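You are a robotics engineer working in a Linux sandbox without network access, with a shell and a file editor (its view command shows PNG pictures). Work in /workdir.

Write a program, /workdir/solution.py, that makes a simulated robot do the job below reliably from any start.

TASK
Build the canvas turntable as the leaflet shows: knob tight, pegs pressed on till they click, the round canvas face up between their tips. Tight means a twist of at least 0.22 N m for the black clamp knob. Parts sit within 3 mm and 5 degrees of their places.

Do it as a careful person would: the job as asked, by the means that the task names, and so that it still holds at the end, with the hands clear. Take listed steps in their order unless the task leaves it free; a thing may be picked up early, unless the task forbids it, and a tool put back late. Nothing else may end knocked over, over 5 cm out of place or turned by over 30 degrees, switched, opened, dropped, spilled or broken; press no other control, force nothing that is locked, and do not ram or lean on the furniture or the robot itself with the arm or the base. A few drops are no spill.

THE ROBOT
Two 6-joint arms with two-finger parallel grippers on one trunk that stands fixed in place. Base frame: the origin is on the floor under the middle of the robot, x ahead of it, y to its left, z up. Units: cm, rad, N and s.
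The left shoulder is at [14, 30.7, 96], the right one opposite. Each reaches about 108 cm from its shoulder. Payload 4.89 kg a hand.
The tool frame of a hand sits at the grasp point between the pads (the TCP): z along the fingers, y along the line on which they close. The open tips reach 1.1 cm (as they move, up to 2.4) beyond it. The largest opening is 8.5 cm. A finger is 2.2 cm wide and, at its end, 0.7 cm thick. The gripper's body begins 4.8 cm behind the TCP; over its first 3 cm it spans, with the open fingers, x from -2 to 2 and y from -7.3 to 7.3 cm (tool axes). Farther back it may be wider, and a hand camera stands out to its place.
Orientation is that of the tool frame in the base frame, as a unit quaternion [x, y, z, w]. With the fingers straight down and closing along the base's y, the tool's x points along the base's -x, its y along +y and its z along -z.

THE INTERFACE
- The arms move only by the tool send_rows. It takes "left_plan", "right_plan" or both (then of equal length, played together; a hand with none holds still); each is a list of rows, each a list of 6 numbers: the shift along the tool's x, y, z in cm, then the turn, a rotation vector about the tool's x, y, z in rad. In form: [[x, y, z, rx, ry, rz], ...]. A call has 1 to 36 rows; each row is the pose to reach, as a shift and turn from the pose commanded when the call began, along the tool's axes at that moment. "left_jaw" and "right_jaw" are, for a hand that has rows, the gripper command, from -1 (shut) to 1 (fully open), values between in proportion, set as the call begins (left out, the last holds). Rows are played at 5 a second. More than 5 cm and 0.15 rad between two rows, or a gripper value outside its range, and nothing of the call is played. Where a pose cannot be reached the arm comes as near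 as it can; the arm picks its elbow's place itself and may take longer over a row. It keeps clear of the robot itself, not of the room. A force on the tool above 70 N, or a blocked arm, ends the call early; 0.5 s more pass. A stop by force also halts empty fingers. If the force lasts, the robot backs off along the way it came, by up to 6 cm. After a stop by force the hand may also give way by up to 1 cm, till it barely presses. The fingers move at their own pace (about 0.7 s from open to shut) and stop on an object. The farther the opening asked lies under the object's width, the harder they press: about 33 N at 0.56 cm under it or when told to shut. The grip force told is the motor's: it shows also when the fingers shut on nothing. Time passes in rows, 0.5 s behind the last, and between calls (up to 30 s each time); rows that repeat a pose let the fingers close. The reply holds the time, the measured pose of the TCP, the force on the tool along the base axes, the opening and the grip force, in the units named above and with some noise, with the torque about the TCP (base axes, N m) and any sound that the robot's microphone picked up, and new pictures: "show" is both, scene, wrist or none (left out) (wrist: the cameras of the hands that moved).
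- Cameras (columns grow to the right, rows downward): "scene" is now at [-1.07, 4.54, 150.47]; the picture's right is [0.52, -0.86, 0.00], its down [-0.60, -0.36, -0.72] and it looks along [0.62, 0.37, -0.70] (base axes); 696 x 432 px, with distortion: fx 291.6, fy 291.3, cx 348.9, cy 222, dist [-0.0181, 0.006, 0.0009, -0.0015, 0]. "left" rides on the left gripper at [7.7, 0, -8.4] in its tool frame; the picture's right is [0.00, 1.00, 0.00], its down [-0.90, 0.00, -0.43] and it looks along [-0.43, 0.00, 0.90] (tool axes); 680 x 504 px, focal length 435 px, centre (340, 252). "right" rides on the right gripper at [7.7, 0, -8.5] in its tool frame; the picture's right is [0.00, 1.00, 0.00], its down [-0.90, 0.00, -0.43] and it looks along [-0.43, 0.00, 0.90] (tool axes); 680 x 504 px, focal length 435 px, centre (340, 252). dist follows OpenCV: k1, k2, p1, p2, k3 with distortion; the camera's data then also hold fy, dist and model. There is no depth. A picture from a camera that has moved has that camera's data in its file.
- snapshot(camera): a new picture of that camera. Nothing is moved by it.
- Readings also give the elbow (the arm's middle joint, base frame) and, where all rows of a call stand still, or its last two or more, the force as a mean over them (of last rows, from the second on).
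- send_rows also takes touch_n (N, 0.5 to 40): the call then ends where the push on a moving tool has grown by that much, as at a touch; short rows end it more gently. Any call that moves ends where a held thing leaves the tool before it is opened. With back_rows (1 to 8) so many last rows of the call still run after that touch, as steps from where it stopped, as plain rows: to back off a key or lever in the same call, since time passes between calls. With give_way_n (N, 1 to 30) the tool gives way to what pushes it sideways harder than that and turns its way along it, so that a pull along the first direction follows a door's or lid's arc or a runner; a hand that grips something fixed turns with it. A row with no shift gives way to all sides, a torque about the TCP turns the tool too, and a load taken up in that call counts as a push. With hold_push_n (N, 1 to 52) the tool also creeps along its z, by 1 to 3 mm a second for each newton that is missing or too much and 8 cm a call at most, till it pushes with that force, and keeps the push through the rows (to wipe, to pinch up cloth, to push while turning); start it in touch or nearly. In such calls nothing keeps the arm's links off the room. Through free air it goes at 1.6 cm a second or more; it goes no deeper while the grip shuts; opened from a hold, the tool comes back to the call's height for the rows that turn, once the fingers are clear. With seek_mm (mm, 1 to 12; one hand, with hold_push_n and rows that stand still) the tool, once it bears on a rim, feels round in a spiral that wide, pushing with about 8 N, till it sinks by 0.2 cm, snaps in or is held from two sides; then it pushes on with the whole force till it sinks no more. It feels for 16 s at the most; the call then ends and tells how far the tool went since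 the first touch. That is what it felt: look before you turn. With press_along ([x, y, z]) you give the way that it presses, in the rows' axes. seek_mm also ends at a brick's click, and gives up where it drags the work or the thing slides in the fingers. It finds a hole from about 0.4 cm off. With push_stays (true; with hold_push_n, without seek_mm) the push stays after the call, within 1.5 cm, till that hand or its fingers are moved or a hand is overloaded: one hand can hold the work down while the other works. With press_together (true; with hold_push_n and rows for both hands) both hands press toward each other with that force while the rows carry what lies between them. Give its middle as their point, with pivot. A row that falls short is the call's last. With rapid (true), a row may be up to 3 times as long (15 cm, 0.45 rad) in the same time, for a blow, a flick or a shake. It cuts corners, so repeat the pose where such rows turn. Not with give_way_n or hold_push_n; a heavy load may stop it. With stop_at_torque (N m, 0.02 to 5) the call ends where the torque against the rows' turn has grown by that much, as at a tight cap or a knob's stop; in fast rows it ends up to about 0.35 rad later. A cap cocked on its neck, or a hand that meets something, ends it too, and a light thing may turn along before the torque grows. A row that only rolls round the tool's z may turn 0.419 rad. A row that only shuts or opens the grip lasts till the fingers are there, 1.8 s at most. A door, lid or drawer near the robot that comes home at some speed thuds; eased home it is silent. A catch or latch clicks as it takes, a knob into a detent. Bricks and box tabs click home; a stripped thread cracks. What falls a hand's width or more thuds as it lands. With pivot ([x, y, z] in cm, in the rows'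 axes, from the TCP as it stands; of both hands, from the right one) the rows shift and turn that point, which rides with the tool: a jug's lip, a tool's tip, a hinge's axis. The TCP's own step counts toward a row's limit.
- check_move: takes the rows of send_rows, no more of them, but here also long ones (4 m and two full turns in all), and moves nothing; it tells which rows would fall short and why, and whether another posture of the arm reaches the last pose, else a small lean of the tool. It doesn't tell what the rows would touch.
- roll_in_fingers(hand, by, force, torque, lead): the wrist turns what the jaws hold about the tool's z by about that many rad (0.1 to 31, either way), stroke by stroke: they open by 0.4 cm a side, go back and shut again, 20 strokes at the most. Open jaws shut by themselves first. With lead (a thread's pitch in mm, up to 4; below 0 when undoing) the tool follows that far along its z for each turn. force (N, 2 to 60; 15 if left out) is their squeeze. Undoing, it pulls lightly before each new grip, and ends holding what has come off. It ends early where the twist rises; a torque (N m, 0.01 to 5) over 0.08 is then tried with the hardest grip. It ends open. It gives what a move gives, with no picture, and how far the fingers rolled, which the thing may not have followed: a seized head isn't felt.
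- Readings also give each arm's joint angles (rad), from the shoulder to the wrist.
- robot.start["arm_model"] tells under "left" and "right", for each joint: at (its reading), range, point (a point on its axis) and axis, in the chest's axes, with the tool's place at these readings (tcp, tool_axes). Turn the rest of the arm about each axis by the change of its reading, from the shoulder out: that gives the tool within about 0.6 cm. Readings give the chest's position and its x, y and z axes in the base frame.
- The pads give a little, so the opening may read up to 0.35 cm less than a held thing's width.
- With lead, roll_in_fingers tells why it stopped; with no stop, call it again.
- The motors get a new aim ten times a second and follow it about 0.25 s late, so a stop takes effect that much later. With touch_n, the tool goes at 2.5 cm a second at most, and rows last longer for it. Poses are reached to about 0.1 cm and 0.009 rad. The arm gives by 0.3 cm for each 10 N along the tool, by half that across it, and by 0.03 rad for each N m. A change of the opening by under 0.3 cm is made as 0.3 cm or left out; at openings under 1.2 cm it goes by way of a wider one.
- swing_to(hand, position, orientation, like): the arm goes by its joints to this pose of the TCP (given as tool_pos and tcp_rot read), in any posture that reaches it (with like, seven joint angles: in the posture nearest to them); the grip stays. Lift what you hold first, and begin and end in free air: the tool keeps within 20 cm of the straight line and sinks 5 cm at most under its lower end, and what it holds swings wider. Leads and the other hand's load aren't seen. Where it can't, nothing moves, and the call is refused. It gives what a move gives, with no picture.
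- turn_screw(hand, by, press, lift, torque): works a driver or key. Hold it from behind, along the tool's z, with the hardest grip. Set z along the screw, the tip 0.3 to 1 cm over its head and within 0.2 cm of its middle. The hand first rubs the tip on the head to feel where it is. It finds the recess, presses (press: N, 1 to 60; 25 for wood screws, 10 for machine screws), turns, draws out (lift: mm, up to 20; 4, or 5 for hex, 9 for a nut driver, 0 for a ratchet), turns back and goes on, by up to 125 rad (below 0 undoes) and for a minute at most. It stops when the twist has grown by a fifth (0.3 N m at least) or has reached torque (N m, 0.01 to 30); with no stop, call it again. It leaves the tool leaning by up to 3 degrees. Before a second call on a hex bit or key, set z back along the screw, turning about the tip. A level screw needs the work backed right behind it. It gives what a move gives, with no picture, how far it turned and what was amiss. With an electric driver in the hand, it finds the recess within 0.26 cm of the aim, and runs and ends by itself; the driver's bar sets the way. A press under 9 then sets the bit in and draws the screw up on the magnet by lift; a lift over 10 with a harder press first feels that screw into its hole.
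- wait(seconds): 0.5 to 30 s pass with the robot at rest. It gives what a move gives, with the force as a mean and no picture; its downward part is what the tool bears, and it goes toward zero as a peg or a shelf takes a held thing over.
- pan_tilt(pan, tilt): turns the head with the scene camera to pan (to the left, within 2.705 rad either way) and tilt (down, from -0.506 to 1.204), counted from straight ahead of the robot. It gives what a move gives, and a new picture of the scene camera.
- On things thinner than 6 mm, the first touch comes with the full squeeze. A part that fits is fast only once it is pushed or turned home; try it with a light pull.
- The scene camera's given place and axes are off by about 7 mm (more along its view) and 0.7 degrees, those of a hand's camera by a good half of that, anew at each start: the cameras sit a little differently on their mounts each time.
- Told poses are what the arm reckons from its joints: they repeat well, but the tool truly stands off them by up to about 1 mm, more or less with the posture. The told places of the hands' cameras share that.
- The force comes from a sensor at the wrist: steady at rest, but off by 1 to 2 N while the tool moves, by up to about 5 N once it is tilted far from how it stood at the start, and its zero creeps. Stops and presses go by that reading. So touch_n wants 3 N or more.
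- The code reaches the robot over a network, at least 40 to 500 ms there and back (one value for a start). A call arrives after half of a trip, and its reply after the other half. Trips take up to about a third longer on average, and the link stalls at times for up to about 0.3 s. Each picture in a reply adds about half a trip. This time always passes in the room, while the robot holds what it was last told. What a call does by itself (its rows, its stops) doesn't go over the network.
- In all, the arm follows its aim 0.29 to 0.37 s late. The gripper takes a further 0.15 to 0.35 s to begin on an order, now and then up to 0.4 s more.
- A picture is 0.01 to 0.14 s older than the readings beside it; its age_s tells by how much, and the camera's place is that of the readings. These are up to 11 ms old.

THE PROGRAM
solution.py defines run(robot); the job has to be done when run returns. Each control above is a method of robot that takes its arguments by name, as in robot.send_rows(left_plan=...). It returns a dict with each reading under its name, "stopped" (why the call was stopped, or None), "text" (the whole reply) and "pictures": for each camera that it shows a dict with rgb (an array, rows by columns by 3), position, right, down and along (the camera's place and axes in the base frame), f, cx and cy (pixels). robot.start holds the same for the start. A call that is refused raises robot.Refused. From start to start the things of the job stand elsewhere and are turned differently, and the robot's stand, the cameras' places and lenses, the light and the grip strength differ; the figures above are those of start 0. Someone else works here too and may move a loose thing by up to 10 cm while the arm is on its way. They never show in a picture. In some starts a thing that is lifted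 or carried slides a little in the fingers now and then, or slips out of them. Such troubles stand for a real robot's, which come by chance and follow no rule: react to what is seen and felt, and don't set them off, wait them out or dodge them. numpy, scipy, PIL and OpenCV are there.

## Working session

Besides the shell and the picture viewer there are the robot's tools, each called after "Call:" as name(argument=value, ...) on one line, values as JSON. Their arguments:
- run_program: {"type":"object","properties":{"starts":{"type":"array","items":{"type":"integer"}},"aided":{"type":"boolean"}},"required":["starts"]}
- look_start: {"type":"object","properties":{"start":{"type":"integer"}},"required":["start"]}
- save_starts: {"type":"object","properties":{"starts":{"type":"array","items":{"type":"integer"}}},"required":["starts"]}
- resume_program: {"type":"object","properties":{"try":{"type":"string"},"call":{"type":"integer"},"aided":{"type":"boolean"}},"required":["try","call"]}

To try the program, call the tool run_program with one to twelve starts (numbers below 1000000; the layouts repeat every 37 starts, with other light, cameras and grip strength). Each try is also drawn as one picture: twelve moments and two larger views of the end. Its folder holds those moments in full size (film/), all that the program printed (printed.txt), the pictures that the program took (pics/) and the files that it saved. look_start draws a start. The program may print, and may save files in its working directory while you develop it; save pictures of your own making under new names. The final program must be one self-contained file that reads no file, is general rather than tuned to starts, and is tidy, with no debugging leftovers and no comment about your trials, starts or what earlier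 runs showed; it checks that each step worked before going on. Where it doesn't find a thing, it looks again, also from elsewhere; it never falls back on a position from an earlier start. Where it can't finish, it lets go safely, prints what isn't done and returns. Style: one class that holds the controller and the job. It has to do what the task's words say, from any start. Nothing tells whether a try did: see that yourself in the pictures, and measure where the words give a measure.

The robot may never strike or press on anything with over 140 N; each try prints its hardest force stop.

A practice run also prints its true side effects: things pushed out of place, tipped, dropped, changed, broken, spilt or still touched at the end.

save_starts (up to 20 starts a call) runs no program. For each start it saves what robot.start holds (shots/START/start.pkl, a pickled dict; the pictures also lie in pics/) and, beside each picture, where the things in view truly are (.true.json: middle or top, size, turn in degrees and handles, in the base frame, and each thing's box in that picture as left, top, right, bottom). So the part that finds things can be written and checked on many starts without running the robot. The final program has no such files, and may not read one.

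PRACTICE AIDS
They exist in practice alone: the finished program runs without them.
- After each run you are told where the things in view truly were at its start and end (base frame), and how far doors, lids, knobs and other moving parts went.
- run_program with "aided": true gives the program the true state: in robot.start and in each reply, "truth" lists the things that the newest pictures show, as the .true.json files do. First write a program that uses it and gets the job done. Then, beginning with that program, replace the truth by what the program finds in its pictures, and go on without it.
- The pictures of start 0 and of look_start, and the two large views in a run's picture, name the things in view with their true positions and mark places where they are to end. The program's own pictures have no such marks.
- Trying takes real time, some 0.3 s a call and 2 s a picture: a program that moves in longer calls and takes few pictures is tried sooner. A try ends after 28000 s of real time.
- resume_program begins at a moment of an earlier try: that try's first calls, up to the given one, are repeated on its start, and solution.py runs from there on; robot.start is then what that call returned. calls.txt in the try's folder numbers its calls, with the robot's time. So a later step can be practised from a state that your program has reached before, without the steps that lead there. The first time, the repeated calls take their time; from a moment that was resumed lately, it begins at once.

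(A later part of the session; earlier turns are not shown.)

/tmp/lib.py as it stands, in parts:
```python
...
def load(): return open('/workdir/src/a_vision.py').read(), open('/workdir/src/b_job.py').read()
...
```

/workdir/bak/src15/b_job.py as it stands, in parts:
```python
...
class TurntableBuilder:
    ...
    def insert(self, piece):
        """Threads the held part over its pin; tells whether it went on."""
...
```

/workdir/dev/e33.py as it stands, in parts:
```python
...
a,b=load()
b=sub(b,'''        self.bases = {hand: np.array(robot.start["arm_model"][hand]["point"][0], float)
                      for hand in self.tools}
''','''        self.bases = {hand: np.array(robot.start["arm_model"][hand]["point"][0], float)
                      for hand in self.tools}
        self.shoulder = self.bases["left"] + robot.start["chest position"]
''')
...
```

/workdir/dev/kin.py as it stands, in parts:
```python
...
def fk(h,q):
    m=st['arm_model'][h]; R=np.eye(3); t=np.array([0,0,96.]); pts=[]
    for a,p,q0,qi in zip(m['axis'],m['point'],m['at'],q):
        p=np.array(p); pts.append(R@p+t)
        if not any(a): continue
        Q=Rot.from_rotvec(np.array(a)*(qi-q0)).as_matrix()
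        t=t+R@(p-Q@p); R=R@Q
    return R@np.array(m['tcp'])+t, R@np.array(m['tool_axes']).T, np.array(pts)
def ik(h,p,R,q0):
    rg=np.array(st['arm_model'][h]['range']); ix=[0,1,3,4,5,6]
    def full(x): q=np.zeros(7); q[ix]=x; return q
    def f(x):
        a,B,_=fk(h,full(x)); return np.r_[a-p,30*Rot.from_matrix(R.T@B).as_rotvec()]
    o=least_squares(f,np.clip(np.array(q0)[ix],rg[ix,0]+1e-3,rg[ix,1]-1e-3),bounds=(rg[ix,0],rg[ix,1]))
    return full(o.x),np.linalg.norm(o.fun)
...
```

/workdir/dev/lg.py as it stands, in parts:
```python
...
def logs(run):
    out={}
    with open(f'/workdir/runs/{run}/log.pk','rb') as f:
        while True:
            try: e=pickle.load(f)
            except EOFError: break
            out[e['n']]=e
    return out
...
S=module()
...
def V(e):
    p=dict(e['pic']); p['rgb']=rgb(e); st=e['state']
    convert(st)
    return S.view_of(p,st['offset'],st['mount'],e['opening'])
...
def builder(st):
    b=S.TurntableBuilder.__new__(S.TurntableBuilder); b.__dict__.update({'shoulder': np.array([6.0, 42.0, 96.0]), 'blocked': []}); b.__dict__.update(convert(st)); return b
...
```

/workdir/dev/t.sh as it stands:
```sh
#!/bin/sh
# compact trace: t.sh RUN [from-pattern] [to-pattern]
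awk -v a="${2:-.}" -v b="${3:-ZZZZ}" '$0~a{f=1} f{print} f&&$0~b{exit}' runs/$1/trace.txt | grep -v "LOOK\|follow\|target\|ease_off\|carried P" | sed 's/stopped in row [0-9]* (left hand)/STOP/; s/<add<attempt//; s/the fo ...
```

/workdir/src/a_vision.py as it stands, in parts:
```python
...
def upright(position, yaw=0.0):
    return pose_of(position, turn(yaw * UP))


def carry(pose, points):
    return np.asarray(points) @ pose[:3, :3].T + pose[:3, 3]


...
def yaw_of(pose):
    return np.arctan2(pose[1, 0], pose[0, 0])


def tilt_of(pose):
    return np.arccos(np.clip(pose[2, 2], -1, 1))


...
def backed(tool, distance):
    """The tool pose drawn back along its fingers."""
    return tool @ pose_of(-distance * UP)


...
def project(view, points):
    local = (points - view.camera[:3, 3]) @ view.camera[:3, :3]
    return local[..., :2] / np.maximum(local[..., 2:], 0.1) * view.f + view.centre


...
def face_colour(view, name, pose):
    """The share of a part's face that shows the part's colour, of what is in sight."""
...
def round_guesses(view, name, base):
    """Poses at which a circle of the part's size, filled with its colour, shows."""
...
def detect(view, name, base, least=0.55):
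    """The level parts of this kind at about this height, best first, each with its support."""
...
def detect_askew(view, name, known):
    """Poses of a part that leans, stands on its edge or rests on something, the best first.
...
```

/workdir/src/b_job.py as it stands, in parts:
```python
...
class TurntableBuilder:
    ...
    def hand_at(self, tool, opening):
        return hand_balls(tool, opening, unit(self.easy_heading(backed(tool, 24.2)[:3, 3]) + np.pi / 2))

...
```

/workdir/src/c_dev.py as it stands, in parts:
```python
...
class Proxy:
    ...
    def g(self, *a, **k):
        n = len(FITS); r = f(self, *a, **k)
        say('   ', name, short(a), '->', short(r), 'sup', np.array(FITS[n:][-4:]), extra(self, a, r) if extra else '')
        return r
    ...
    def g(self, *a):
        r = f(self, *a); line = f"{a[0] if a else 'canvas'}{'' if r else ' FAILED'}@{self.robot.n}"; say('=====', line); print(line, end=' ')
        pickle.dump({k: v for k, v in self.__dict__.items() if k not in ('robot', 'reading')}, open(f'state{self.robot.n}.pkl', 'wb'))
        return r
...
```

View /workdir/v.png

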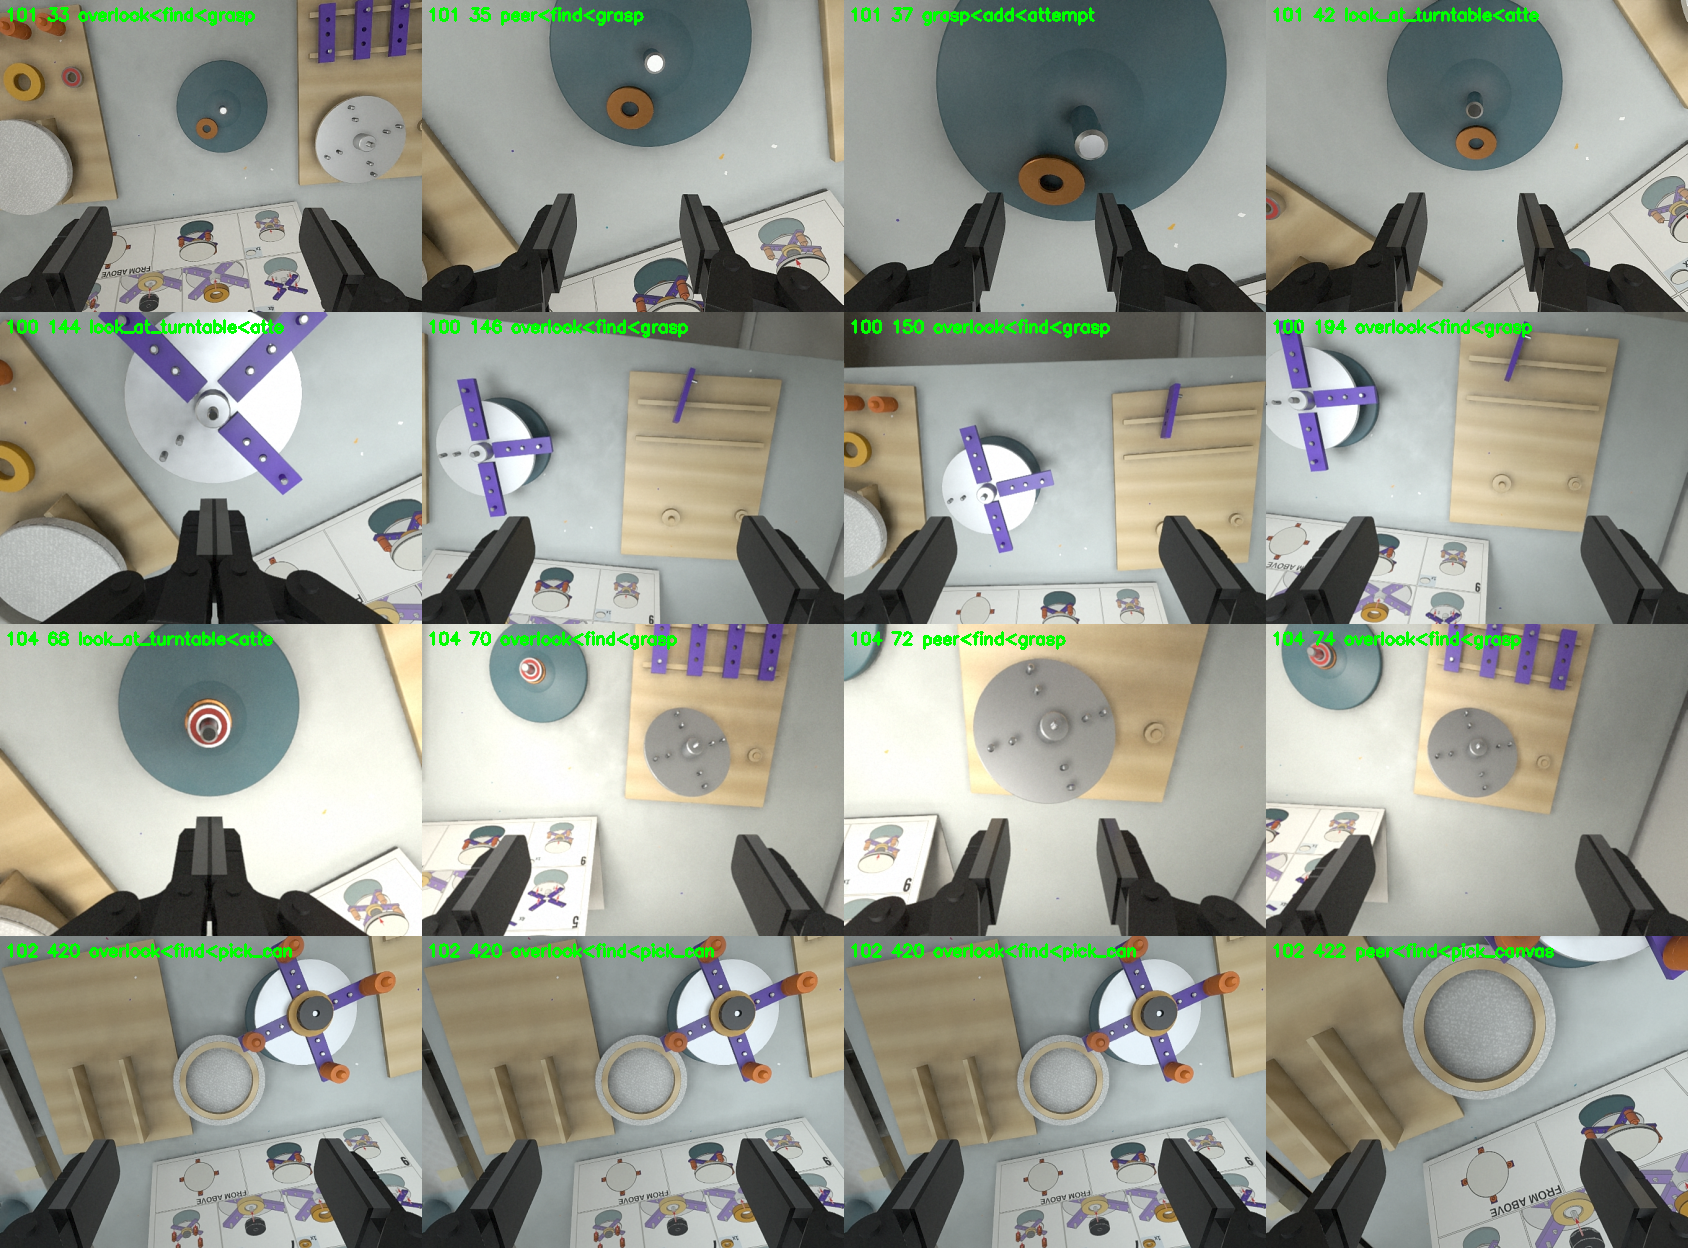

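```bash
cd /workdir && dev/t.sh 028_start103 "DROP" "washer@143" | grep -v "look_at_turntable\|overlook" | head -90
```

```text
    DROP washer at row 4 of 17
===== washer FAILED@33
#36 travel<peer<find n8 {'left_jaw': 0.18} l[48.08, 75.24, 88.32] F[0.8, 0.0, -0.2] Mz0.01 w5.01
#38 travel<peer<settled n11  l[46.6, 73.38, 88.77] F[0.7, 0.2, 0.5] Mz0.01 w5.01
    find (washer) -> P[46.72 73.01 78.48] yaw-0.2 tilt3.1  ([46.7, 72.9, 78.7], -68.0, 0)
    make_room (washer P[46.72 73.01 78.48] yaw-0.2 tilt3.1) -> False  
#40 travel<grasp<add n12 {'touch_n': 9, 'left_jaw': 0.06} l[46.86, 72.64, 84.2] F[0.6, -0.3, 0.5] Mz0.02 w4.49
#42 move<grasp<add n10 {'touch_n': 5} l[46.76, 73.02, 80.76] F[0.8, -0.1, 1.4] Mz0.02 w4.49 STOP: 
#43 move<grasp<add n3  l[46.76, 73.02, 80.8] F[0.6, -0.6, 0.5] Mz0.0 w4.49
#44 set_opening<grasp<add n1 {'left_jaw': -1.0} l[46.77, 73.02, 80.87] F[0.1, -0.4, 2.8] Mz0.0 w0.0
    grasp (washer) -> True  
#45 move n6  l[46.8, 72.89, 82.88] F[0.2, 0.1, 0.0] Mz0.0 w0.0 STOP: the held thing left the tool; the commanded pose is now the measured one
===== washer FAILED@47
#50 travel<peer<find n8 {'left_jaw': 0.18} l[47.33, 75.94, 88.33] F[0.4, -0.1, 0.1] Mz0.0 w5.04
#52 travel<peer<settled n13  l[46.11, 74.1, 88.73] F[0.3, 0.3, 0.0] Mz-0.01 w5.04
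    find (washer) -> P[45.55 74.18 78.49] yaw0.4 tilt3.6  ([45.6, 74.1, 78.7], -84.0, 0)
#54 travel<grasp<add n19 {'left_jaw': 0.13} l[43.21, 72.43, 83.94] F[0.0, 2.3, 0.1] Mz-0.2 w4.72
#56 move<grasp<add n10 {'touch_n': 5} l[44.91, 73.61, 80.92] F[-0.1, 2.1, 0.2] Mz-0.17 w4.72
#57 set_opening<grasp<add n1 {'left_jaw': -1.0} l[44.88, 73.58, 80.92] F[0.0, 2.5, 0.9] Mz-0.21 w0.0
    grasp (washer) -> True  
#58 move n6  l[43.2, 72.36, 84.32] F[0.3, 1.6, 0.7] Mz-0.14 w0.0
===== washer FAILED@60
#63 travel<peer<find n8 {'left_jaw': 0.18} l[46.39, 76.5, 88.3] F[0.2, 0.4, 0.3] Mz0.02 w5.01
#65 travel<peer<settled n13  l[45.04, 74.83, 88.69] F[1.4, 0.3, -0.3] Mz-0.01 w5.01
    find (washer) -> P[44.53 74.75 78.54] yaw2.2 tilt3.8  ([44.5, 74.7, 78.7], -83.0, 0)
#67 travel<grasp<add n13 {'left_jaw': 0.13} l[44.63, 75.06, 84.25] F[0.4, -0.4, 0.1] Mz0.02 w4.68
#69 move<grasp<add n10 {'touch_n': 5} l[44.53, 74.97, 80.7] F[0.6, -1.1, 0.7] Mz0.02 w4.68
#70 set_opening<grasp<add n1 {'left_jaw': -1.0} l[44.53, 74.97, 80.75] F[0.2, -0.9, 1.1] Mz0.0 w0.0
    grasp (washer) -> True  
#71 move n6  l[44.57, 74.96, 82.78] F[0.2, -0.3, 0.0] Mz0.0 w0.0 STOP: the held thing left the tool; the commanded pose is now the measured one
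===== washer FAILED@73
#84 travel<peer<find n9 {'left_jaw': 0.18} l[46.56, 80.27, 89.02] F[0.8, -0.1, 0.0] Mz0.0 w5.04
#86 travel<peer<settled n11  l[44.01, 77.42, 89.43] F[0.8, 0.5, 0.3] Mz0.0 w5.04
    find (washer) -> P[44.47 77.12 76.63] yaw153.8 tilt72.9  ([44.3, 77.1, 76.6], -72.0, 73)
#88 travel<grasp<add n12 {'left_jaw': 0.18} l[38.83, 80.29, 85.59] F[0.5, -1.3, -0.6] Mz0.02 w5.04 the left forearm leant on something, up to 27 N stops so far: 1 STOP: t
#89 travel<grasp<add n14 {'left_jaw': 0.18} l[39.61, 79.51, 85.62] F[-0.4, 0.1, 0.1] Mz-0.02 w5.04 the left forearm leant on something, up to 41 N stops so far: 2 STOP: t
#90 travel<grasp<add n14 {'left_jaw': 0.18} l[38.86, 80.25, 85.54] F[0.1, -1.0, -0.7] Mz0.02 w5.04 the left forearm leant on something, up to 26 N stops so far: 3 STOP: t
#91 move<grasp<add n3  l[38.7, 80.07, 85.81] F[0.6, -1.0, -0.2] Mz0.01 w5.04 the left forearm leant on something, up to 43 N hardest press of base, trunk or arm so far: 3
    grasp (washer) -> False  
===== washer FAILED@93
#94 travel<peer<find n10 {'left_jaw': 0.18} l[45.52, 79.11, 88.83] F[1.0, -0.5, 0.0] Mz0.01 w5.04 hardest press of base, trunk or arm so far: 31 N stops so far: 4
#96 travel<peer<settled n11  l[44.58, 77.09, 89.28] F[0.5, 0.0, 0.2] Mz0.01 w5.04 hardest press of base, trunk or arm so far: 31 N stops so far: 4
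    find (washer) -> P[44.45 77.13 76.56] yaw148.8 tilt73.2  ([44.3, 77.1, 76.6], -72.0, 73)
#98 travel<grasp<add n14 {'left_jaw': 0.18} l[38.68, 80.28, 85.56] F[0.0, -0.5, 0.2] Mz-0.01 w5.04 the left forearm leant on something, up to 37 N hardest press of base, 
#99 travel<grasp<add n15 {'left_jaw': 0.18} l[39.65, 79.31, 85.57] F[-0.5, -0.2, -0.1] Mz0.0 w5.04 the left forearm leant on something, up to 72 N hardest press of base, 
#100 travel<grasp<add n15 {'left_jaw': 0.18} l[38.77, 80.24, 85.56] F[0.0, -0.8, -0.5] Mz0.01 w5.04 the left forearm leant on something, up to 24 N hardest press of base,
#101 move<grasp<add n3  l[38.58, 80.08, 85.82] F[0.6, -0.6, -0.2] Mz-0.01 w5.04 the left forearm leant on something, up to 44 N hardest press of base, trunk or arm so far
    grasp (washer) -> False  
===== washer FAILED@103
#104 travel<peer<find n10 {'left_jaw': 0.18} l[45.45, 79.08, 88.9] F[0.2, -0.2, 0.2] Mz0.01 w5.04 hardest press of base, trunk or arm so far: 59 N stops so far: 8
#106 travel<peer<settled n11  l[44.11, 77.45, 89.44] F[1.5, -0.1, 0.2] Mz0.0 w5.04 hardest press of base, trunk or arm so far: 59 N stops so far: 8
    find (washer) -> P[44.43 77.11 76.68] yaw148.8 tilt73.9  ([44.3, 77.1, 76.6], -72.0, 73)
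    make_room (washer P[44.43 77.11 76.68] yaw148.8 tilt73.9) -> False  
#108 travel<grasp<add n9 {'left_jaw': 0.18} l[42.91, 78.02, 81.98] F[0.2, -0.8, -0.1] Mz0.01 w5.04 hardest press of base, trunk or arm so far: 59 N stops so far: 8
#110 move<grasp<add n9 {'touch_n': 5} l[43.58, 77.55, 78.81] F[0.6, -0.6, -0.3] Mz0.0 w5.04 hardest press of base, trunk or arm so far: 59 N stops so far: 8
#111 set_opening<grasp<add n1 {'left_jaw': -1.0} l[43.57, 77.54, 78.81] F[0.4, -0.8, -0.1] Mz-0.01 w3.48 hardest press of base, trunk or arm so far: 59 N stops so far: 8
    grasp (washer) -> True  
#112 move n6  l[42.59, 78.13, 82.66] F[-0.1, -1.0, -0.6] Mz0.01 w3.48 hardest press of base, trunk or arm so far: 59 N stops so far: 8
    measure_grip (~) -> True  grip [-0.23 -0.03  2.39] tilt [48.5 -0.4] at [43.38 77.68 80.4 ] true ([43.3, 77.7, 80.5], -72.0, 73)
#114 travel<set_down<add n26  l[36.63, 81.04, 86.93] F[0.9, -0.5, -0.1] Mz0.01 w3.48 hardest press of base, trunk or arm so far: 59 N stops so far: 8
#115 travel<set_down<add n18  l[36.45, 80.33, 84.94] F[-0.1, 0.9, -1.1] Mz-0.1 w3.48 the left forearm leant on something, up to 75 N hardest press of base, trunk or arm s
#116 travel<set_down<add n18  l[35.53, 81.47, 85.22] F[0.5, 0.0, -0.7] Mz-0.03 w3.48 the left forearm leant on something, up to 29 N hardest press of base, trunk or arm s
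#117 travel<set_down<add n18  l[35.22, 81.31, 85.86] F[-0.6, 0.2, -0.5] Mz-0.03 w3.48 the left forearm leant on something, up to 49 N hardest press of base, trunk or arm 
#118 move<set_down<add n36 {'touch_n': 4} l[36.7, 80.37, 85.05] F[-0.7, 0.9, -0.7] Mz-0.09 w3.48 the left forearm leant on something, up to 68 N hardest press of base, tr
#119 set_opening<release<set_down n1 {'left_jaw': 0.18} l[36.69, 80.36, 85.08] F[-0.7, 1.0, -0.4] Mz-0.09 w4.97 hardest press of base, trunk or arm so far: 65 N stops so 
#120 move<set_down<add n6  l[34.45, 80.26, 89.5] F[0.0, 0.2, -0.5] Mz-0.05 w4.97 the left forearm leant on something, up to 12 N hardest press of base, trunk or arm so fa
    set_down () -> None  
===== washer FAILED@123
#124 travel<peer<find n14 {'left_jaw': 0.18} l[41.46, 83.97, 88.23] F[1.1, -0.8, -0.1] Mz0.0 w4.97 hardest press of base, trunk or arm so far: 65 N stops so far: 12
#126 travel<peer<find n5 {'left_jaw': 0.18} l[32.38, 82.72, 86.4] F[0.3, -0.3, 0.9] Mz0.0 w4.97 hardest press of base, trunk or arm so far: 65 N stops so far: 12
    find (washer) -> P[33.16 80.7  74.  ] yaw0.0 tilt0.0  ([33.2, 80.6, 74.2], 159.0, 0)
#128 travel<grasp<add n8 {'left_jaw': 0.18} l[33.2, 80.67, 79.82] F[0.8, -0.1, 0.6] Mz0.01 w4.97 hardest press of base, trunk or arm so far: 65 N stops so far: 12
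#130 move<grasp<add n9 {'touch_n': 5} l[33.19, 80.71, 76.38] F[0.8, -0.4, 0.9] Mz0.01 w4.97 hardest press of base, trunk or arm so far: 65 N stops so far: 12
#131 set_opening<grasp<add n1 {'left_jaw': -1.0} l[33.19, 80.71, 76.39] F[0.8, -0.1, 0.9] Mz0.02 w3.6 hardest press of base, trunk or arm so far: 65 N stops so far: 12
    grasp (washer) -> True  
#132 move n6  l[33.07, 80.73, 80.4] F[0.1, 0.5, -0.4] Mz-0.01 w3.6 hardest press of base, trunk or arm so far: 65 N stops so far: 12
    measure_grip (~) -> True  grip [-0.03 -0.01  2.39] tilt [-0.  -0.1] at [33.08 80.78 78.  ] true ([33.1, 80.6, 78.2], 159.0, 0)
    measure_grip (~) -> True  grip [-0.1  -0.02  2.56] tilt [-0.7 -0.1] at [60.47 51.38 87.5 ] true ([60.3, 51.3, 87.9], 28.0, 0)
#136 move<thread<add n5 {'touch_n': 8} l[57.52, 51.51, 83.51] F[1.4, 0.1, 0.0] Mz0.0 w3.6 hardest press of base, trunk or arm so far: 65 N stops so far: 12
    measure_grip (~) -> True  grip [-0.1  -0.02  2.56] tilt [-0.7 -0.1] at [57.67 51.49 80.93] true ([57.5, 51.4, 81.3], 28.0, 1)
#138 thread n25 {'touch_n': 4} l[57.53, 51.45, 82.62] F[0.5, -0.6, 0.7] Mz0.01 w3.6 hardest press of base, trunk or arm so far: 65 N stops so far: 12 STOP: 
#139 push<work_down<add n5 {'hold_push_n': 5} l[57.6, 51.48, 82.0] F[0.7, 0.1, 0.1] Mz0.01 w3.6 hardest press of base, trunk or arm so far: 65 N stops so far: 12
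#140 move<work_down<add n13 {'touch_n': 5} l[57.62, 51.47, 79.39] F[0.1, -0.1, 1.6] Mz0.02 w3.6 hardest press of base, trunk or arm so far: 65 N stops so far: 12 STOP: 
    work_down (washer) -> True  76.83
#141 set_opening<release<add n1 {'left_jaw': 0.18} l[57.62, 51.47, 79.39] F[-0.1, 0.2, 1.0] Mz0.02 w5.08 hardest press of base, trunk or arm so far: 65 N stops so far: 12
#142 travel<seated<add n7  l[60.33, 51.47, 91.99] F[0.3, -0.3, -0.4] Mz0.0 w5.08 hardest press of base, trunk or arm so far: 65 N stops so far: 12
    seated ((washer 3.00 0.00 0.00)) -> True  [([57.6, 51.4, 77.2], 28.0, 0)]
===== washer@143
```

```bash
cd /workdir && cat > dev/c29.py <<'E'
import sys; sys.path.insert(0,'/workdir/dev')
from lg import *
L=logs('028_start104')
for n in (56,57,58,59,60,70,72,74,76,78):
    if n not in L: continue
    e=L[n]; v=V(e); t=[x for x in e['truth'] or [] if 'platter' in x['name']]
    print(n,e['where'],[(x['centre'],x['yaw'],x['tilt']) for x in t])
    for h in (75.7,74.9):
        gs=S.round_guesses(v,'platter',h); print('  guesses',[g[:3,3] for g in gs[:2]],[(round(s,2),p[:3,3]) for s,p in S.detect(v,'platter',h,0.2)])
    if t:
        p=S.upright(np.r_[t[0]['centre'][:2],75.7],np.radians(t[0]['yaw'])); 
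        px=S.project(v,S.carry(p,[[4*np.cos(a),4*np.sin(a),2.8] for a in np.arange(0,6.2,0.8)])).astype(int)
        print('  face',S.face_colour(v,'platter',p),v.colour[px[:,1].clip(0,503),px[:,0].clip(0,679)][:,1:].T)
    print('  askew',[(p[:3,3],np.degrees(S.tilt_of(p))) for p in S.detect_askew(v,'platter',[])[:2]])
E
python3 dev/c29.py
```

```text
57 peer<find<grasp [([50.8, 73.7, 78.7], -23.0, 0)]
  guesses [array([50.67, 73.8 , 75.7 ]), array([73.67, 83.3 , 75.7 ])] [(np.float64(0.76), array([50.85, 73.74, 75.74]))]
  guesses [array([51.17, 73.67, 74.9 ]), array([74.67, 83.67, 74.9 ])] [(np.float64(0.45), array([50.81, 73.73, 74.9 ]))]
  face 1.0 [[ 0.02  0.07  0.03  0.04  0.03  0.07  0.06  0.06]
 [-0.51  0.41 -0.73  0.11  0.14  0.41  0.27  0.41]]
  askew [(array([50.83, 73.71, 75.74]), np.float64(0.6947057182699815)), (array([50.83, 73.71, 75.75]), np.float64(0.718633091186613))]
59 grasp<add<attempt [([50.8, 73.7, 78.7], -23.0, 0)]
  guesses [array([50.66, 73.9 , 75.7 ])] [(np.float64(0.72), array([50.85, 73.72, 75.7 ]))]
  guesses [array([50.66, 73.77, 74.9 ])] [(np.float64(0.28), array([50.82, 73.83, 74.89]))]
  face 0.8421052631578947 [[ 0.03  0.02  0.02  0.01  0.01  0.03  0.02  0.03]
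 [-1.23  0.05 -1.31 -0.62 -0.63  0.3   0.07  0.32]]
  askew [(array([50.84, 73.73, 75.7 ]), np.float64(0.2187705520710634)), (array([50.84, 73.73, 75.7 ]), np.float64(0.21913212762730963))]
70 overlook<find<grasp [([49.1, 73.1, 79.2], -27.0, 31)]
  guesses [array([49.97, 73.33, 75.7 ]), array([63.97, 64.33, 75.7 ])] [(np.float64(0.27), array([49.54, 73.39, 75.81])), (np.float64(0.21), array([82.21, 80.85, 75.69])), (np.float64(0.2), array([74.75, 74.03, 75.64]))]
  guesses [array([49.83, 73.71, 74.9 ]), array([75.33, 74.21, 74.9 ])] [(np.float64(0.31), array([49.27, 73.43, 74.81])), (np.float64(0.25), array([76.05, 74.63, 74.86])), (np.float64(0.22), array([82.57, 81.25, 74.92]))]
  face 1.0 [[ 0.02  0.03  0.03  0.02  0.04  0.03  0.04  0.03]
 [-0.31 -0.21 -0.28 -0.27 -0.49 -0.33 -0.25 -0.31]]
  askew [(array([50.6 , 73.69, 76.51]), np.float64(30.728918726294108))]
72 peer<find<grasp [([49.1, 73.1, 79.2], -27.0, 31)]
  guesses [array([50.23, 73.37, 75.7 ]), array([62.23, 89.37, 75.7 ])] [(np.float64(0.22), array([50.15, 73.28, 75.8 ]))]
  guesses [array([50.16, 73.84, 74.9 ]), array([62.66, 89.84, 74.9 ])] [(np.float64(0.24), array([50.2 , 73.25, 74.91]))]
  face 1.0 [[ 0.02  0.03  0.03  0.02  0.03  0.03  0.09  0.02]
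 [ 0.    0.09 -0.14 -0.17 -0.46 -0.23 -0.23 -0.07]]
  askew []
74 overlook<find<grasp [([49.1, 73.1, 79.2], -27.0, 31)]
  guesses [array([49.45, 73.28, 75.7 ]), array([62.95, 64.78, 75.7 ])] [(np.float64(0.33), array([49.59, 73.33, 75.74]))]
  guesses [array([49.81, 73.67, 74.9 ]), array([63.31, 64.67, 74.9 ])] []
  face 1.0 [[ 0.03  0.03  0.03  0.02  0.02  0.02  0.02  0.04]
 [-0.21 -0.05 -0.15 -0.18 -0.43 -0.26 -0.39 -0.17]]
  askew [(array([50.61, 73.66, 76.52]), np.float64(30.55631035682336)), (array([50.26, 73.68, 76.34]), np.float64(23.846885497357707))]
76 peer<find<grasp [([49.1, 73.1, 79.2], -27.0, 31)]
  guesses [array([49.85, 73.6 , 75.7 ]), array([33.85, 85.1 , 75.7 ])] [(np.float64(0.27), array([49.27, 73.15, 75.73]))]
  guesses [array([50.12, 73.62, 74.9 ]), array([33.62, 86.12, 74.9 ])] [(np.float64(0.25), array([49.77, 73.27, 74.84]))]
  face 1.0 [[ 0.02  0.03  0.02  0.02  0.02  0.03  0.04  0.04]
 [-0.08  0.04 -0.1  -0.12 -0.43 -0.22 -0.13 -0.11]]
  askew []
78 overlook<find<grasp [([49.1, 73.1, 79.2], -27.0, 31)]
  guesses [array([49.86, 73.33, 75.7 ]), array([62.86, 64.83, 75.7 ])] [(np.float64(0.21), array([49.57, 73.52, 75.69]))]
  guesses [array([49.71, 73.73, 74.9 ]), array([63.21, 64.73, 74.9 ])] [(np.float64(0.31), array([49.81, 73.27, 74.91]))]
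  face 1.0 [[ 0.05  0.03  0.04  0.02  0.03  0.03  0.03  0.04]
 [-0.18 -0.01 -0.36 -0.14 -0.39 -0.21 -0.25 -0.14]]
  askew [(array([50.61, 73.67, 76.49]), np.float64(30.556099658253917))]
```

```bash
cd /workdir && grep -n "#88 \|#89 \|#115 \|#118 " runs/028_start103/trace.txt | cut -c1-420; dev/t.sh 028_start103 "#48[0-9] " | head -30; dev/t.sh 028_start105 "#25[5-9] " "peg@305" | grep -v overlook | head -50; grep -c leant runs/*/trace.txt | grep -v ":0"; cat dev/kin.py | head -40
```

```text
110:#88 t181.2 travel<grasp<add n12 {'left_jaw': 0.18} l[38.83, 80.29, 85.59] F[0.5, -1.3, -0.6] Mz0.02 w5.04 j7 -1.866 the left forearm leant on something, up to 27 N stops so far: 1 stopped in row 8 (left hand): the arm was blocked (forearm on something outside); the commanded pose is now th
111:#89 t184.6 travel<grasp<add n14 {'left_jaw': 0.18} l[39.61, 79.51, 85.62] F[-0.4, 0.1, 0.1] Mz-0.02 w5.04 j7 -1.838 the left forearm leant on something, up to 41 N stops so far: 2 stopped in row 10 (left hand): the arm was blocked (forearm on something outside); the commanded pose is now t
148:#115 t243.6 travel<set_down<add n18  l[36.45, 80.33, 84.94] F[-0.1, 0.9, -1.1] Mz-0.1 w3.48 j7 1.728 the left forearm leant on something, up to 75 N hardest press of base, trunk or arm so far: 59 N stops so far: 9 stopped in row 12 (left hand): the arm was blocked; the commanded pose is now the measured one
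151:#118 t249.8 move<set_down<add n36 {'touch_n': 4} l[36.7, 80.37, 85.05] F[-0.7, 0.9, -0.7] Mz-0.09 w3.48 j7 1.723 the left forearm leant on something, up to 68 N hardest press of base, trunk or arm so far: 65 N stops so far: 12 stopped in row 5 (left hand): the arm was blocked (forearm on something outside); the commanded pose is now th
#480 move<pick_canvas<add_canvas n7 {'touch_n': 6} l[77.37, 28.01, 79.93] F[-2.8, 3.6, 0.6] Mz-0.67 w3.56 hardest press of base, trunk or arm so far: 65 N stops so far: 1
#482 move<pick_canvas<add_canvas n12 {'touch_n': 6} l[80.9, 31.21, 79.95] F[-2.2, 1.8, 0.2] Mz-0.43 w3.56 hardest press of base, trunk or arm so far: 65 N stops so far: 1
#483 set_opening<pick_canvas<add_canvas n1 {'left_jaw': -1.0} l[80.95, 31.18, 80.17] F[-3.3, 3.7, 4.4] Mz-0.57 w2.31 hardest press of base, trunk or arm so far: 65 N stop
#484 move<pick_canvas<add_canvas n10  l[80.92, 31.28, 83.05] F[-3.3, 2.2, -1.1] Mz-0.61 w1.56 hardest press of base, trunk or arm so far: 65 N stops so far: 12
    pick_canvas () -> True  
#485 move<lay_canvas<add_canvas n11  l[80.92, 31.21, 95.94] F[-3.1, 2.1, -0.7] Mz-0.57 w1.56 hardest press of base, trunk or arm so far: 65 N stops so far: 12
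#486 move<lay_canvas<add_canvas n3  l[74.63, 35.09, 95.6] F[-3.1, 2.3, -0.9] Mz-0.55 w1.56 hardest press of base, trunk or arm so far: 65 N stops so far: 12
    DROP canvas at row 3 of 16
#487 move<lay_canvas<add_canvas n3 {'left_jaw': -0.46} l[68.09, 38.78, 95.4] F[-2.7, 2.2, -0.4] Mz-0.52 w2.41 hardest press of base, trunk or arm so far: 65 N stops so fa
#488 set_opening<move<lay_canvas n1 {'left_jaw': -1.0} l[68.1, 38.75, 95.37] F[-3.3, 1.8, -0.1] Mz-0.53 w2.37 hardest press of base, trunk or arm so far: 65 N stops so fa
#490 move<lay_canvas<let_go n3  l[68.15, 38.84, 96.01] F[-3.2, 1.6, -0.9] Mz-0.5 w2.37 hardest press of base, trunk or arm so far: 65 N stops so far: 12
#491 move<lay_canvas<let_go n10  l[51.24, 49.04, 94.44] F[-3.2, 0.9, -1.7] Mz-0.35 w2.37 hardest press of base, trunk or arm so far: 65 N stops so far: 12
    measure_grip (~) -> False  grip [0.5 0.8 6.8] tilt [-0. -0.] at [57.62 51.51 93.68] true ([57.1, 51.3, 90.6], -62.0, 35)
#493 move<lay_canvas<let_go n4  l[51.32, 49.32, 90.02] F[-3.5, 1.6, 1.1] Mz-0.37 w2.41 hardest press of base, trunk or arm so far: 65 N stops so far: 12
    measure_grip (~) -> False  grip [0.5 0.8 6.8] tilt [-0. -0.] at [57.69 51.71 89.27] true ([57.4, 51.6, 86.4], -62.0, 33)
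#495 move<lay_canvas<let_go n3  l[51.16, 49.08, 88.45] F[-12.9, -3.0, 7.2] Mz-0.48 w2.2 hardest press of base, trunk or arm so far: 65 N stops so far: 12
    measure_grip (~) -> True  grip [0.55 0.58 8.64] tilt [0.6 0.4] at [59.24 52.19 87.83] true ([57.8, 51.5, 85.6], -61.0, 25)
#497 land_canvas<lay_canvas<let_go n1  l[51.16, 49.08, 88.43] F[-12.7, -3.0, 6.7] Mz-0.48 w2.2 hardest press of base, trunk or arm so far: 65 N stops so far: 12
#498 move<land_canvas<lay_canvas n6  l[49.94, 48.76, 87.48] F[-4.0, 1.0, -1.7] Mz-0.42 w1.6 hardest press of base, trunk or arm so far: 65 N stops so far: 12
#499 land_canvas<lay_canvas<let_go n17 {'touch_n': 3} l[49.7, 48.69, 86.67] F[-3.3, 1.3, -0.5] Mz-0.35 w1.6 hardest press of base, trunk or arm so far: 65 N stops so far:
#500 lay_canvas<let_go n2  l[49.7, 48.61, 86.68] F[-3.6, 2.6, -0.7] Mz-0.25 w1.6 hardest press of base, trunk or arm so far: 65 N stops so far: 12
#501 set_opening<release<lay_canvas n1 {'left_jaw': -0.29} l[49.69, 48.57, 86.68] F[-3.2, 1.3, -0.7] Mz-0.4 w3.0 hardest press of base, trunk or arm so far: 65 N stops so
#502 fingers_down_again<lay_canvas<let_go n13  l[47.17, 47.42, 86.69] F[-3.1, 1.4, -0.1] Mz-0.42 w3.0 OOR: row 4 (row 4: the arm would meet the robot's body; s hardest pr
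#503 swing<fingers_down_again<lay_canvas n0 {'hand': 'left'} l[57.75, 51.7, 103.04] F[0.4, -0.8, -0.4] Mz0.01 w3.0 hardest press of base, trunk or arm so far: 65 N stops 
#504 set_opening<let_go n1 {'left_jaw': 0.32} l[57.75, 51.7, 103.01] F[0.4, -0.9, -0.5] Mz0.01 w5.6 hardest press of base, trunk or arm so far: 65 N stops so far: 12
#505 move<let_go n4  l[57.76, 51.71, 108.99] F[-0.2, -0.5, 0.0] Mz0.02 w5.6 hardest press of base, trunk or arm so far: 65 N stops so far: 12
#255 set_opening<grasp<add n1 {'left_jaw': -1.0} l[72.01, 23.21, 78.22] F[-0.1, -0.4, 0.6] Mz0.01 w2.3
    grasp (peg) -> True  
#256 move n6  l[71.92, 23.21, 82.17] F[-0.2, -0.5, -0.3] Mz-0.02 w2.3
    measure_grip (~) -> True  grip [-0.01  0.    3.38] tilt [ 0.1 -0.4] at [71.91 23.23 78.75] true ([71.9, 23.3, 81.2], -50.0, 0)
#258 travel<look_at_turntable<thread n6  l[70.03, 30.47, 93.36] F[-0.2, -0.4, -0.4] Mz-0.01 w2.3
    DROP peg at row 6 of 13
#259 travel<look_at_turntable<thread n3 {'left_jaw': -0.27} l[66.9, 41.45, 94.22] F[0.3, -0.2, 0.2] Mz-0.01 w3.17 heard: thud
#260 set_opening<travel<look_at_turntable n1 {'left_jaw': -1.0} l[66.92, 41.62, 94.18] F[-0.2, -0.3, -0.3] Mz-0.02 w0.0 heard: thud
#261 travel<look_at_turntable<attempt n7  l[68.74, 48.14, 94.83] F[0.0, -0.5, -0.1] Mz-0.02 w0.0
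===== peg FAILED@262
#285 travel<peer<find n12 {'left_jaw': -0.11} l[77.46, 18.35, 86.66] F[0.1, -0.6, 0.4] Mz-0.01 w3.74
    find (peg) -> P[75.37 19.09 74.9 ] yaw0.0 tilt0.0  ([75.4, 19.2, 77.2], -50.0, 0)
#287 travel<grasp<add n9 {'left_jaw': -0.11} l[75.39, 19.09, 81.69] F[0.2, 0.1, 0.3] Mz0.0 w3.74
#289 move<grasp<add n9 {'touch_n': 5} l[75.41, 19.07, 78.24] F[-0.1, 0.0, 0.5] Mz0.0 w3.74
#290 set_opening<grasp<add n1 {'left_jaw': -1.0} l[75.41, 19.06, 78.25] F[0.0, 0.0, 0.6] Mz0.01 w2.3
    grasp (peg) -> True  
#291 move n6  l[75.43, 19.08, 82.32] F[-0.1, -0.2, -0.7] Mz-0.02 w2.3
    measure_grip (~) -> True  grip [-0.02 -0.01  3.35] tilt [0.1 0.1] at [75.41 19.07 78.95] true ([75.4, 19.1, 81.3], -50.0, 0)
#293 travel<look_at_turntable<thread n14  l[64.84, 48.68, 94.63] F[-0.2, -0.7, 0.1] Mz-0.01 w2.3
    measure_grip (~) -> True  grip [ 0.   -0.    3.35] tilt [0.1 0.1] at [64.81 48.64 91.32] true ([64.8, 48.7, 93.6], -80.0, 0)
#295 move<thread<add n7 {'touch_n': 8} l[59.69, 52.93, 86.81] F[0.3, -0.4, -0.3] Mz0.0 w2.3
    measure_grip (~) -> True  grip [ 0.01 -0.    3.35] tilt [0.1 0.1] at [59.66 52.91 83.46] true ([59.7, 52.9, 85.8], -80.0, 0)
#297 thread n16 {'touch_n': 4} l[59.55, 52.95, 85.91] F[-0.2, -0.1, 1.5] Mz0.0 w2.3 STOP: 
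#298 push<work_down<add n5 {'hold_push_n': 10} l[59.56, 53.0, 85.62] F[-3.3, 1.8, 7.5] Mz-0.01 w2.3
    work_down (peg) -> True  82.27
#299 push<click_peg<add n6 {'hold_push_n': 28} l[59.5, 53.14, 84.87] F[-5.6, 3.3, 24.9] Mz-0.05 w2.3 heard: snap
#303 set_opening<release<add n1 {'left_jaw': -0.11} l[59.51, 53.06, 85.0] F[-0.4, -0.8, 0.4] Mz0.0 w3.82
#304 travel<seated<add n12  l[65.54, 50.57, 94.76] F[-0.1, -0.1, -0.4] Mz-0.02 w3.82
    seated ((peg 8.00 8.30 2.36)) -> True  [([71.3, 54.4, 84.4], 18.0, 0), ([46.8, 32.2, 1.2], 175.0, 90), ([59.7, 52.9, 84.4], -80.0, 0), ([78.9, 15.0, 77.2], -50.0, 0)]
===== peg@305
runs/028_start103/trace.txt:16
import numpy as np, pickle
from scipy.spatial.transform import Rotation as Rot
from scipy.optimize import least_squares
np.set_printoptions(precision=2,suppress=True,linewidth=200)
st=pickle.load(open('/workdir/shots/0/start.pkl','rb'))
def fk(h,q):
    m=st['arm_model'][h]; R=np.eye(3); t=np.array([0,0,96.]); pts=[]
    for a,p,q0,qi in zip(m['axis'],m['point'],m['at'],q):
        p=np.array(p); pts.append(R@p+t)
        if not any(a): continue
        Q=Rot.from_rotvec(np.array(a)*(qi-q0)).as_matrix()
        t=t+R@(p-Q@p); R=R@Q
    return R@np.array(m['tcp'])+t, R@np.array(m['tool_axes']).T, np.array(pts)
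def ik(h,p,R,q0):
    rg=np.array(st['arm_model'][h]['range']); ix=[0,1,3,4,5,6]
    def full(x): q=np.zeros(7); q[ix]=x; return q
    def f(x):
        a,B,_=fk(h,full(x)); return np.r_[a-p,30*Rot.from_matrix(R.T@B).as_rotvec()]
    o=least_squares(f,np.clip(np.array(q0)[ix],rg[ix,0]+1e-3,rg[ix,1]-1e-3),bounds=(rg[ix,0],rg[ix,1]))
    return full(o.x),np.linalg.norm(o.fun)
def down(yaw, tilt=0.0, roll=0.):
    return Rot.from_euler('z', yaw).as_matrix() @ Rot.from_euler('y', -tilt).as_matrix() @ np.diag([-1., 1., -1.])@Rot.from_euler('z', roll).as_matrix()
if __name__=='__main__':
    r=np.radians
    for F in [(68.9,50.5),(68,53.7),(66,55.2),(70,56),(58.7,47.3),(57.6,51.3)]:
        for t in (45,52,60):
          for dh in (0,):
            hd=np.arctan2(F[1]+42,F[0]-6)+r(dh); R=down(hd,r(t))
            p=np.r_[np.array(F)-8.3*np.array([np.cos(hd),np.sin(hd)]),81.4]-2.35*R[:,2]
            q,e=ik('right',p,R,[.8,1,0,.6,2,1.57,0]); print(F,t,round(np.degrees(hd)),q,round(e,2),fk('right',q)[2][4])
    for hd in (10,20,30,45):
      for roll in (90,-90):
        for t,c,z in ((75,(88.4,35.3),79.9),(90,(64,50),86.5),(90,(57.6,51.3),86.5)):
            R=down(r(hd),r(t),r(roll)); p=np.r_[np.array(c)-6.8*np.array([np.cos(r(hd)),np.sin(r(hd))]),z]
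            q,e=ik('left',p,R,[0,0,0,2,.4,-1.57,-np.sign(roll)*1.57]); P=fk('left',q)[2]; print(hd,roll,t,c,q,round(e,2),P[4],P[5])
```

View /workdir/runs/028_start103/film.png

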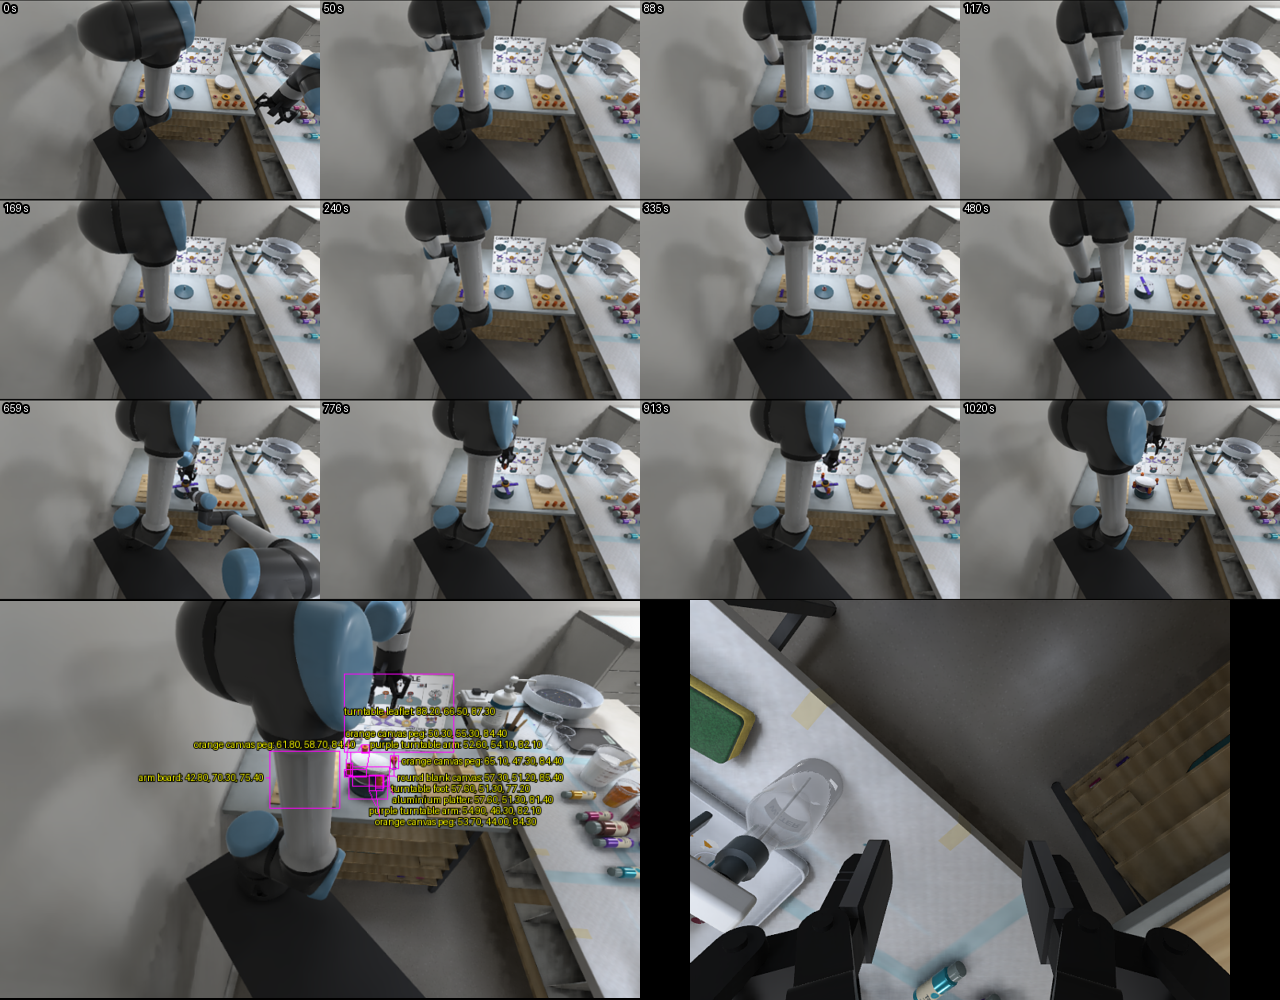

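```bash
cd /workdir && cat > dev/c30.py <<'E'
import sys; sys.path.insert(0,'/workdir/dev')
from lg import *
import kin
L=logs('028_start103')
for n in (87,97,113):
    e=L[n]; b=builder(e['state'])
    if n!=113:
        p=min(b.loose['washer'],key=b.turn_of)
    print(n,e['where'],b.rack[:3,3],np.degrees(S.yaw_of(b.rack)),b.rails[:3,3],np.degrees(S.yaw_of(b.rails)))
for n in (92,102,121,122):
    if n in L: print(n,L[n]['where'])
import pickle
for n in (93,103):
    st=pickle.load(open(f'runs/028_start103/state{n}.pkl','rb')); b=builder(st)
    g=S.backed(st['blocked'][-1],3.5); print('goal',g[:3,3],g[:3,2]); print(b.hand_at(g,5)[-3:])
    q,err=kin.ik('left',g[:3,3],g[:3,:3],[0.8,0,0,2,1.6,1.57,-1.8]); print(q,err); print(kin.fk('left',q)[2])
    print('in rack',S.carry(np.linalg.inv(b.rack),b.hand_at(g,5)[-3:,:3]))
E
python3 dev/c30.py; python3 - <<'E'
import cv2,numpy as np
ims=[cv2.imread(f'/workdir/shots/{s}/pics/000_scene.png') for s in (29,0,7,15)]
cv2.imwrite('/workdir/v.png',np.vstack([np.hstack(ims[:2]),np.hstack(ims[2:])]))
E
```

```text
Traceback (most recent call last):
  File "/workdir/dev/c30.py", line 8, in <module>
    p=min(b.loose['washer'],key=b.turn_of)
ValueError: min() iterable argument is empty
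```

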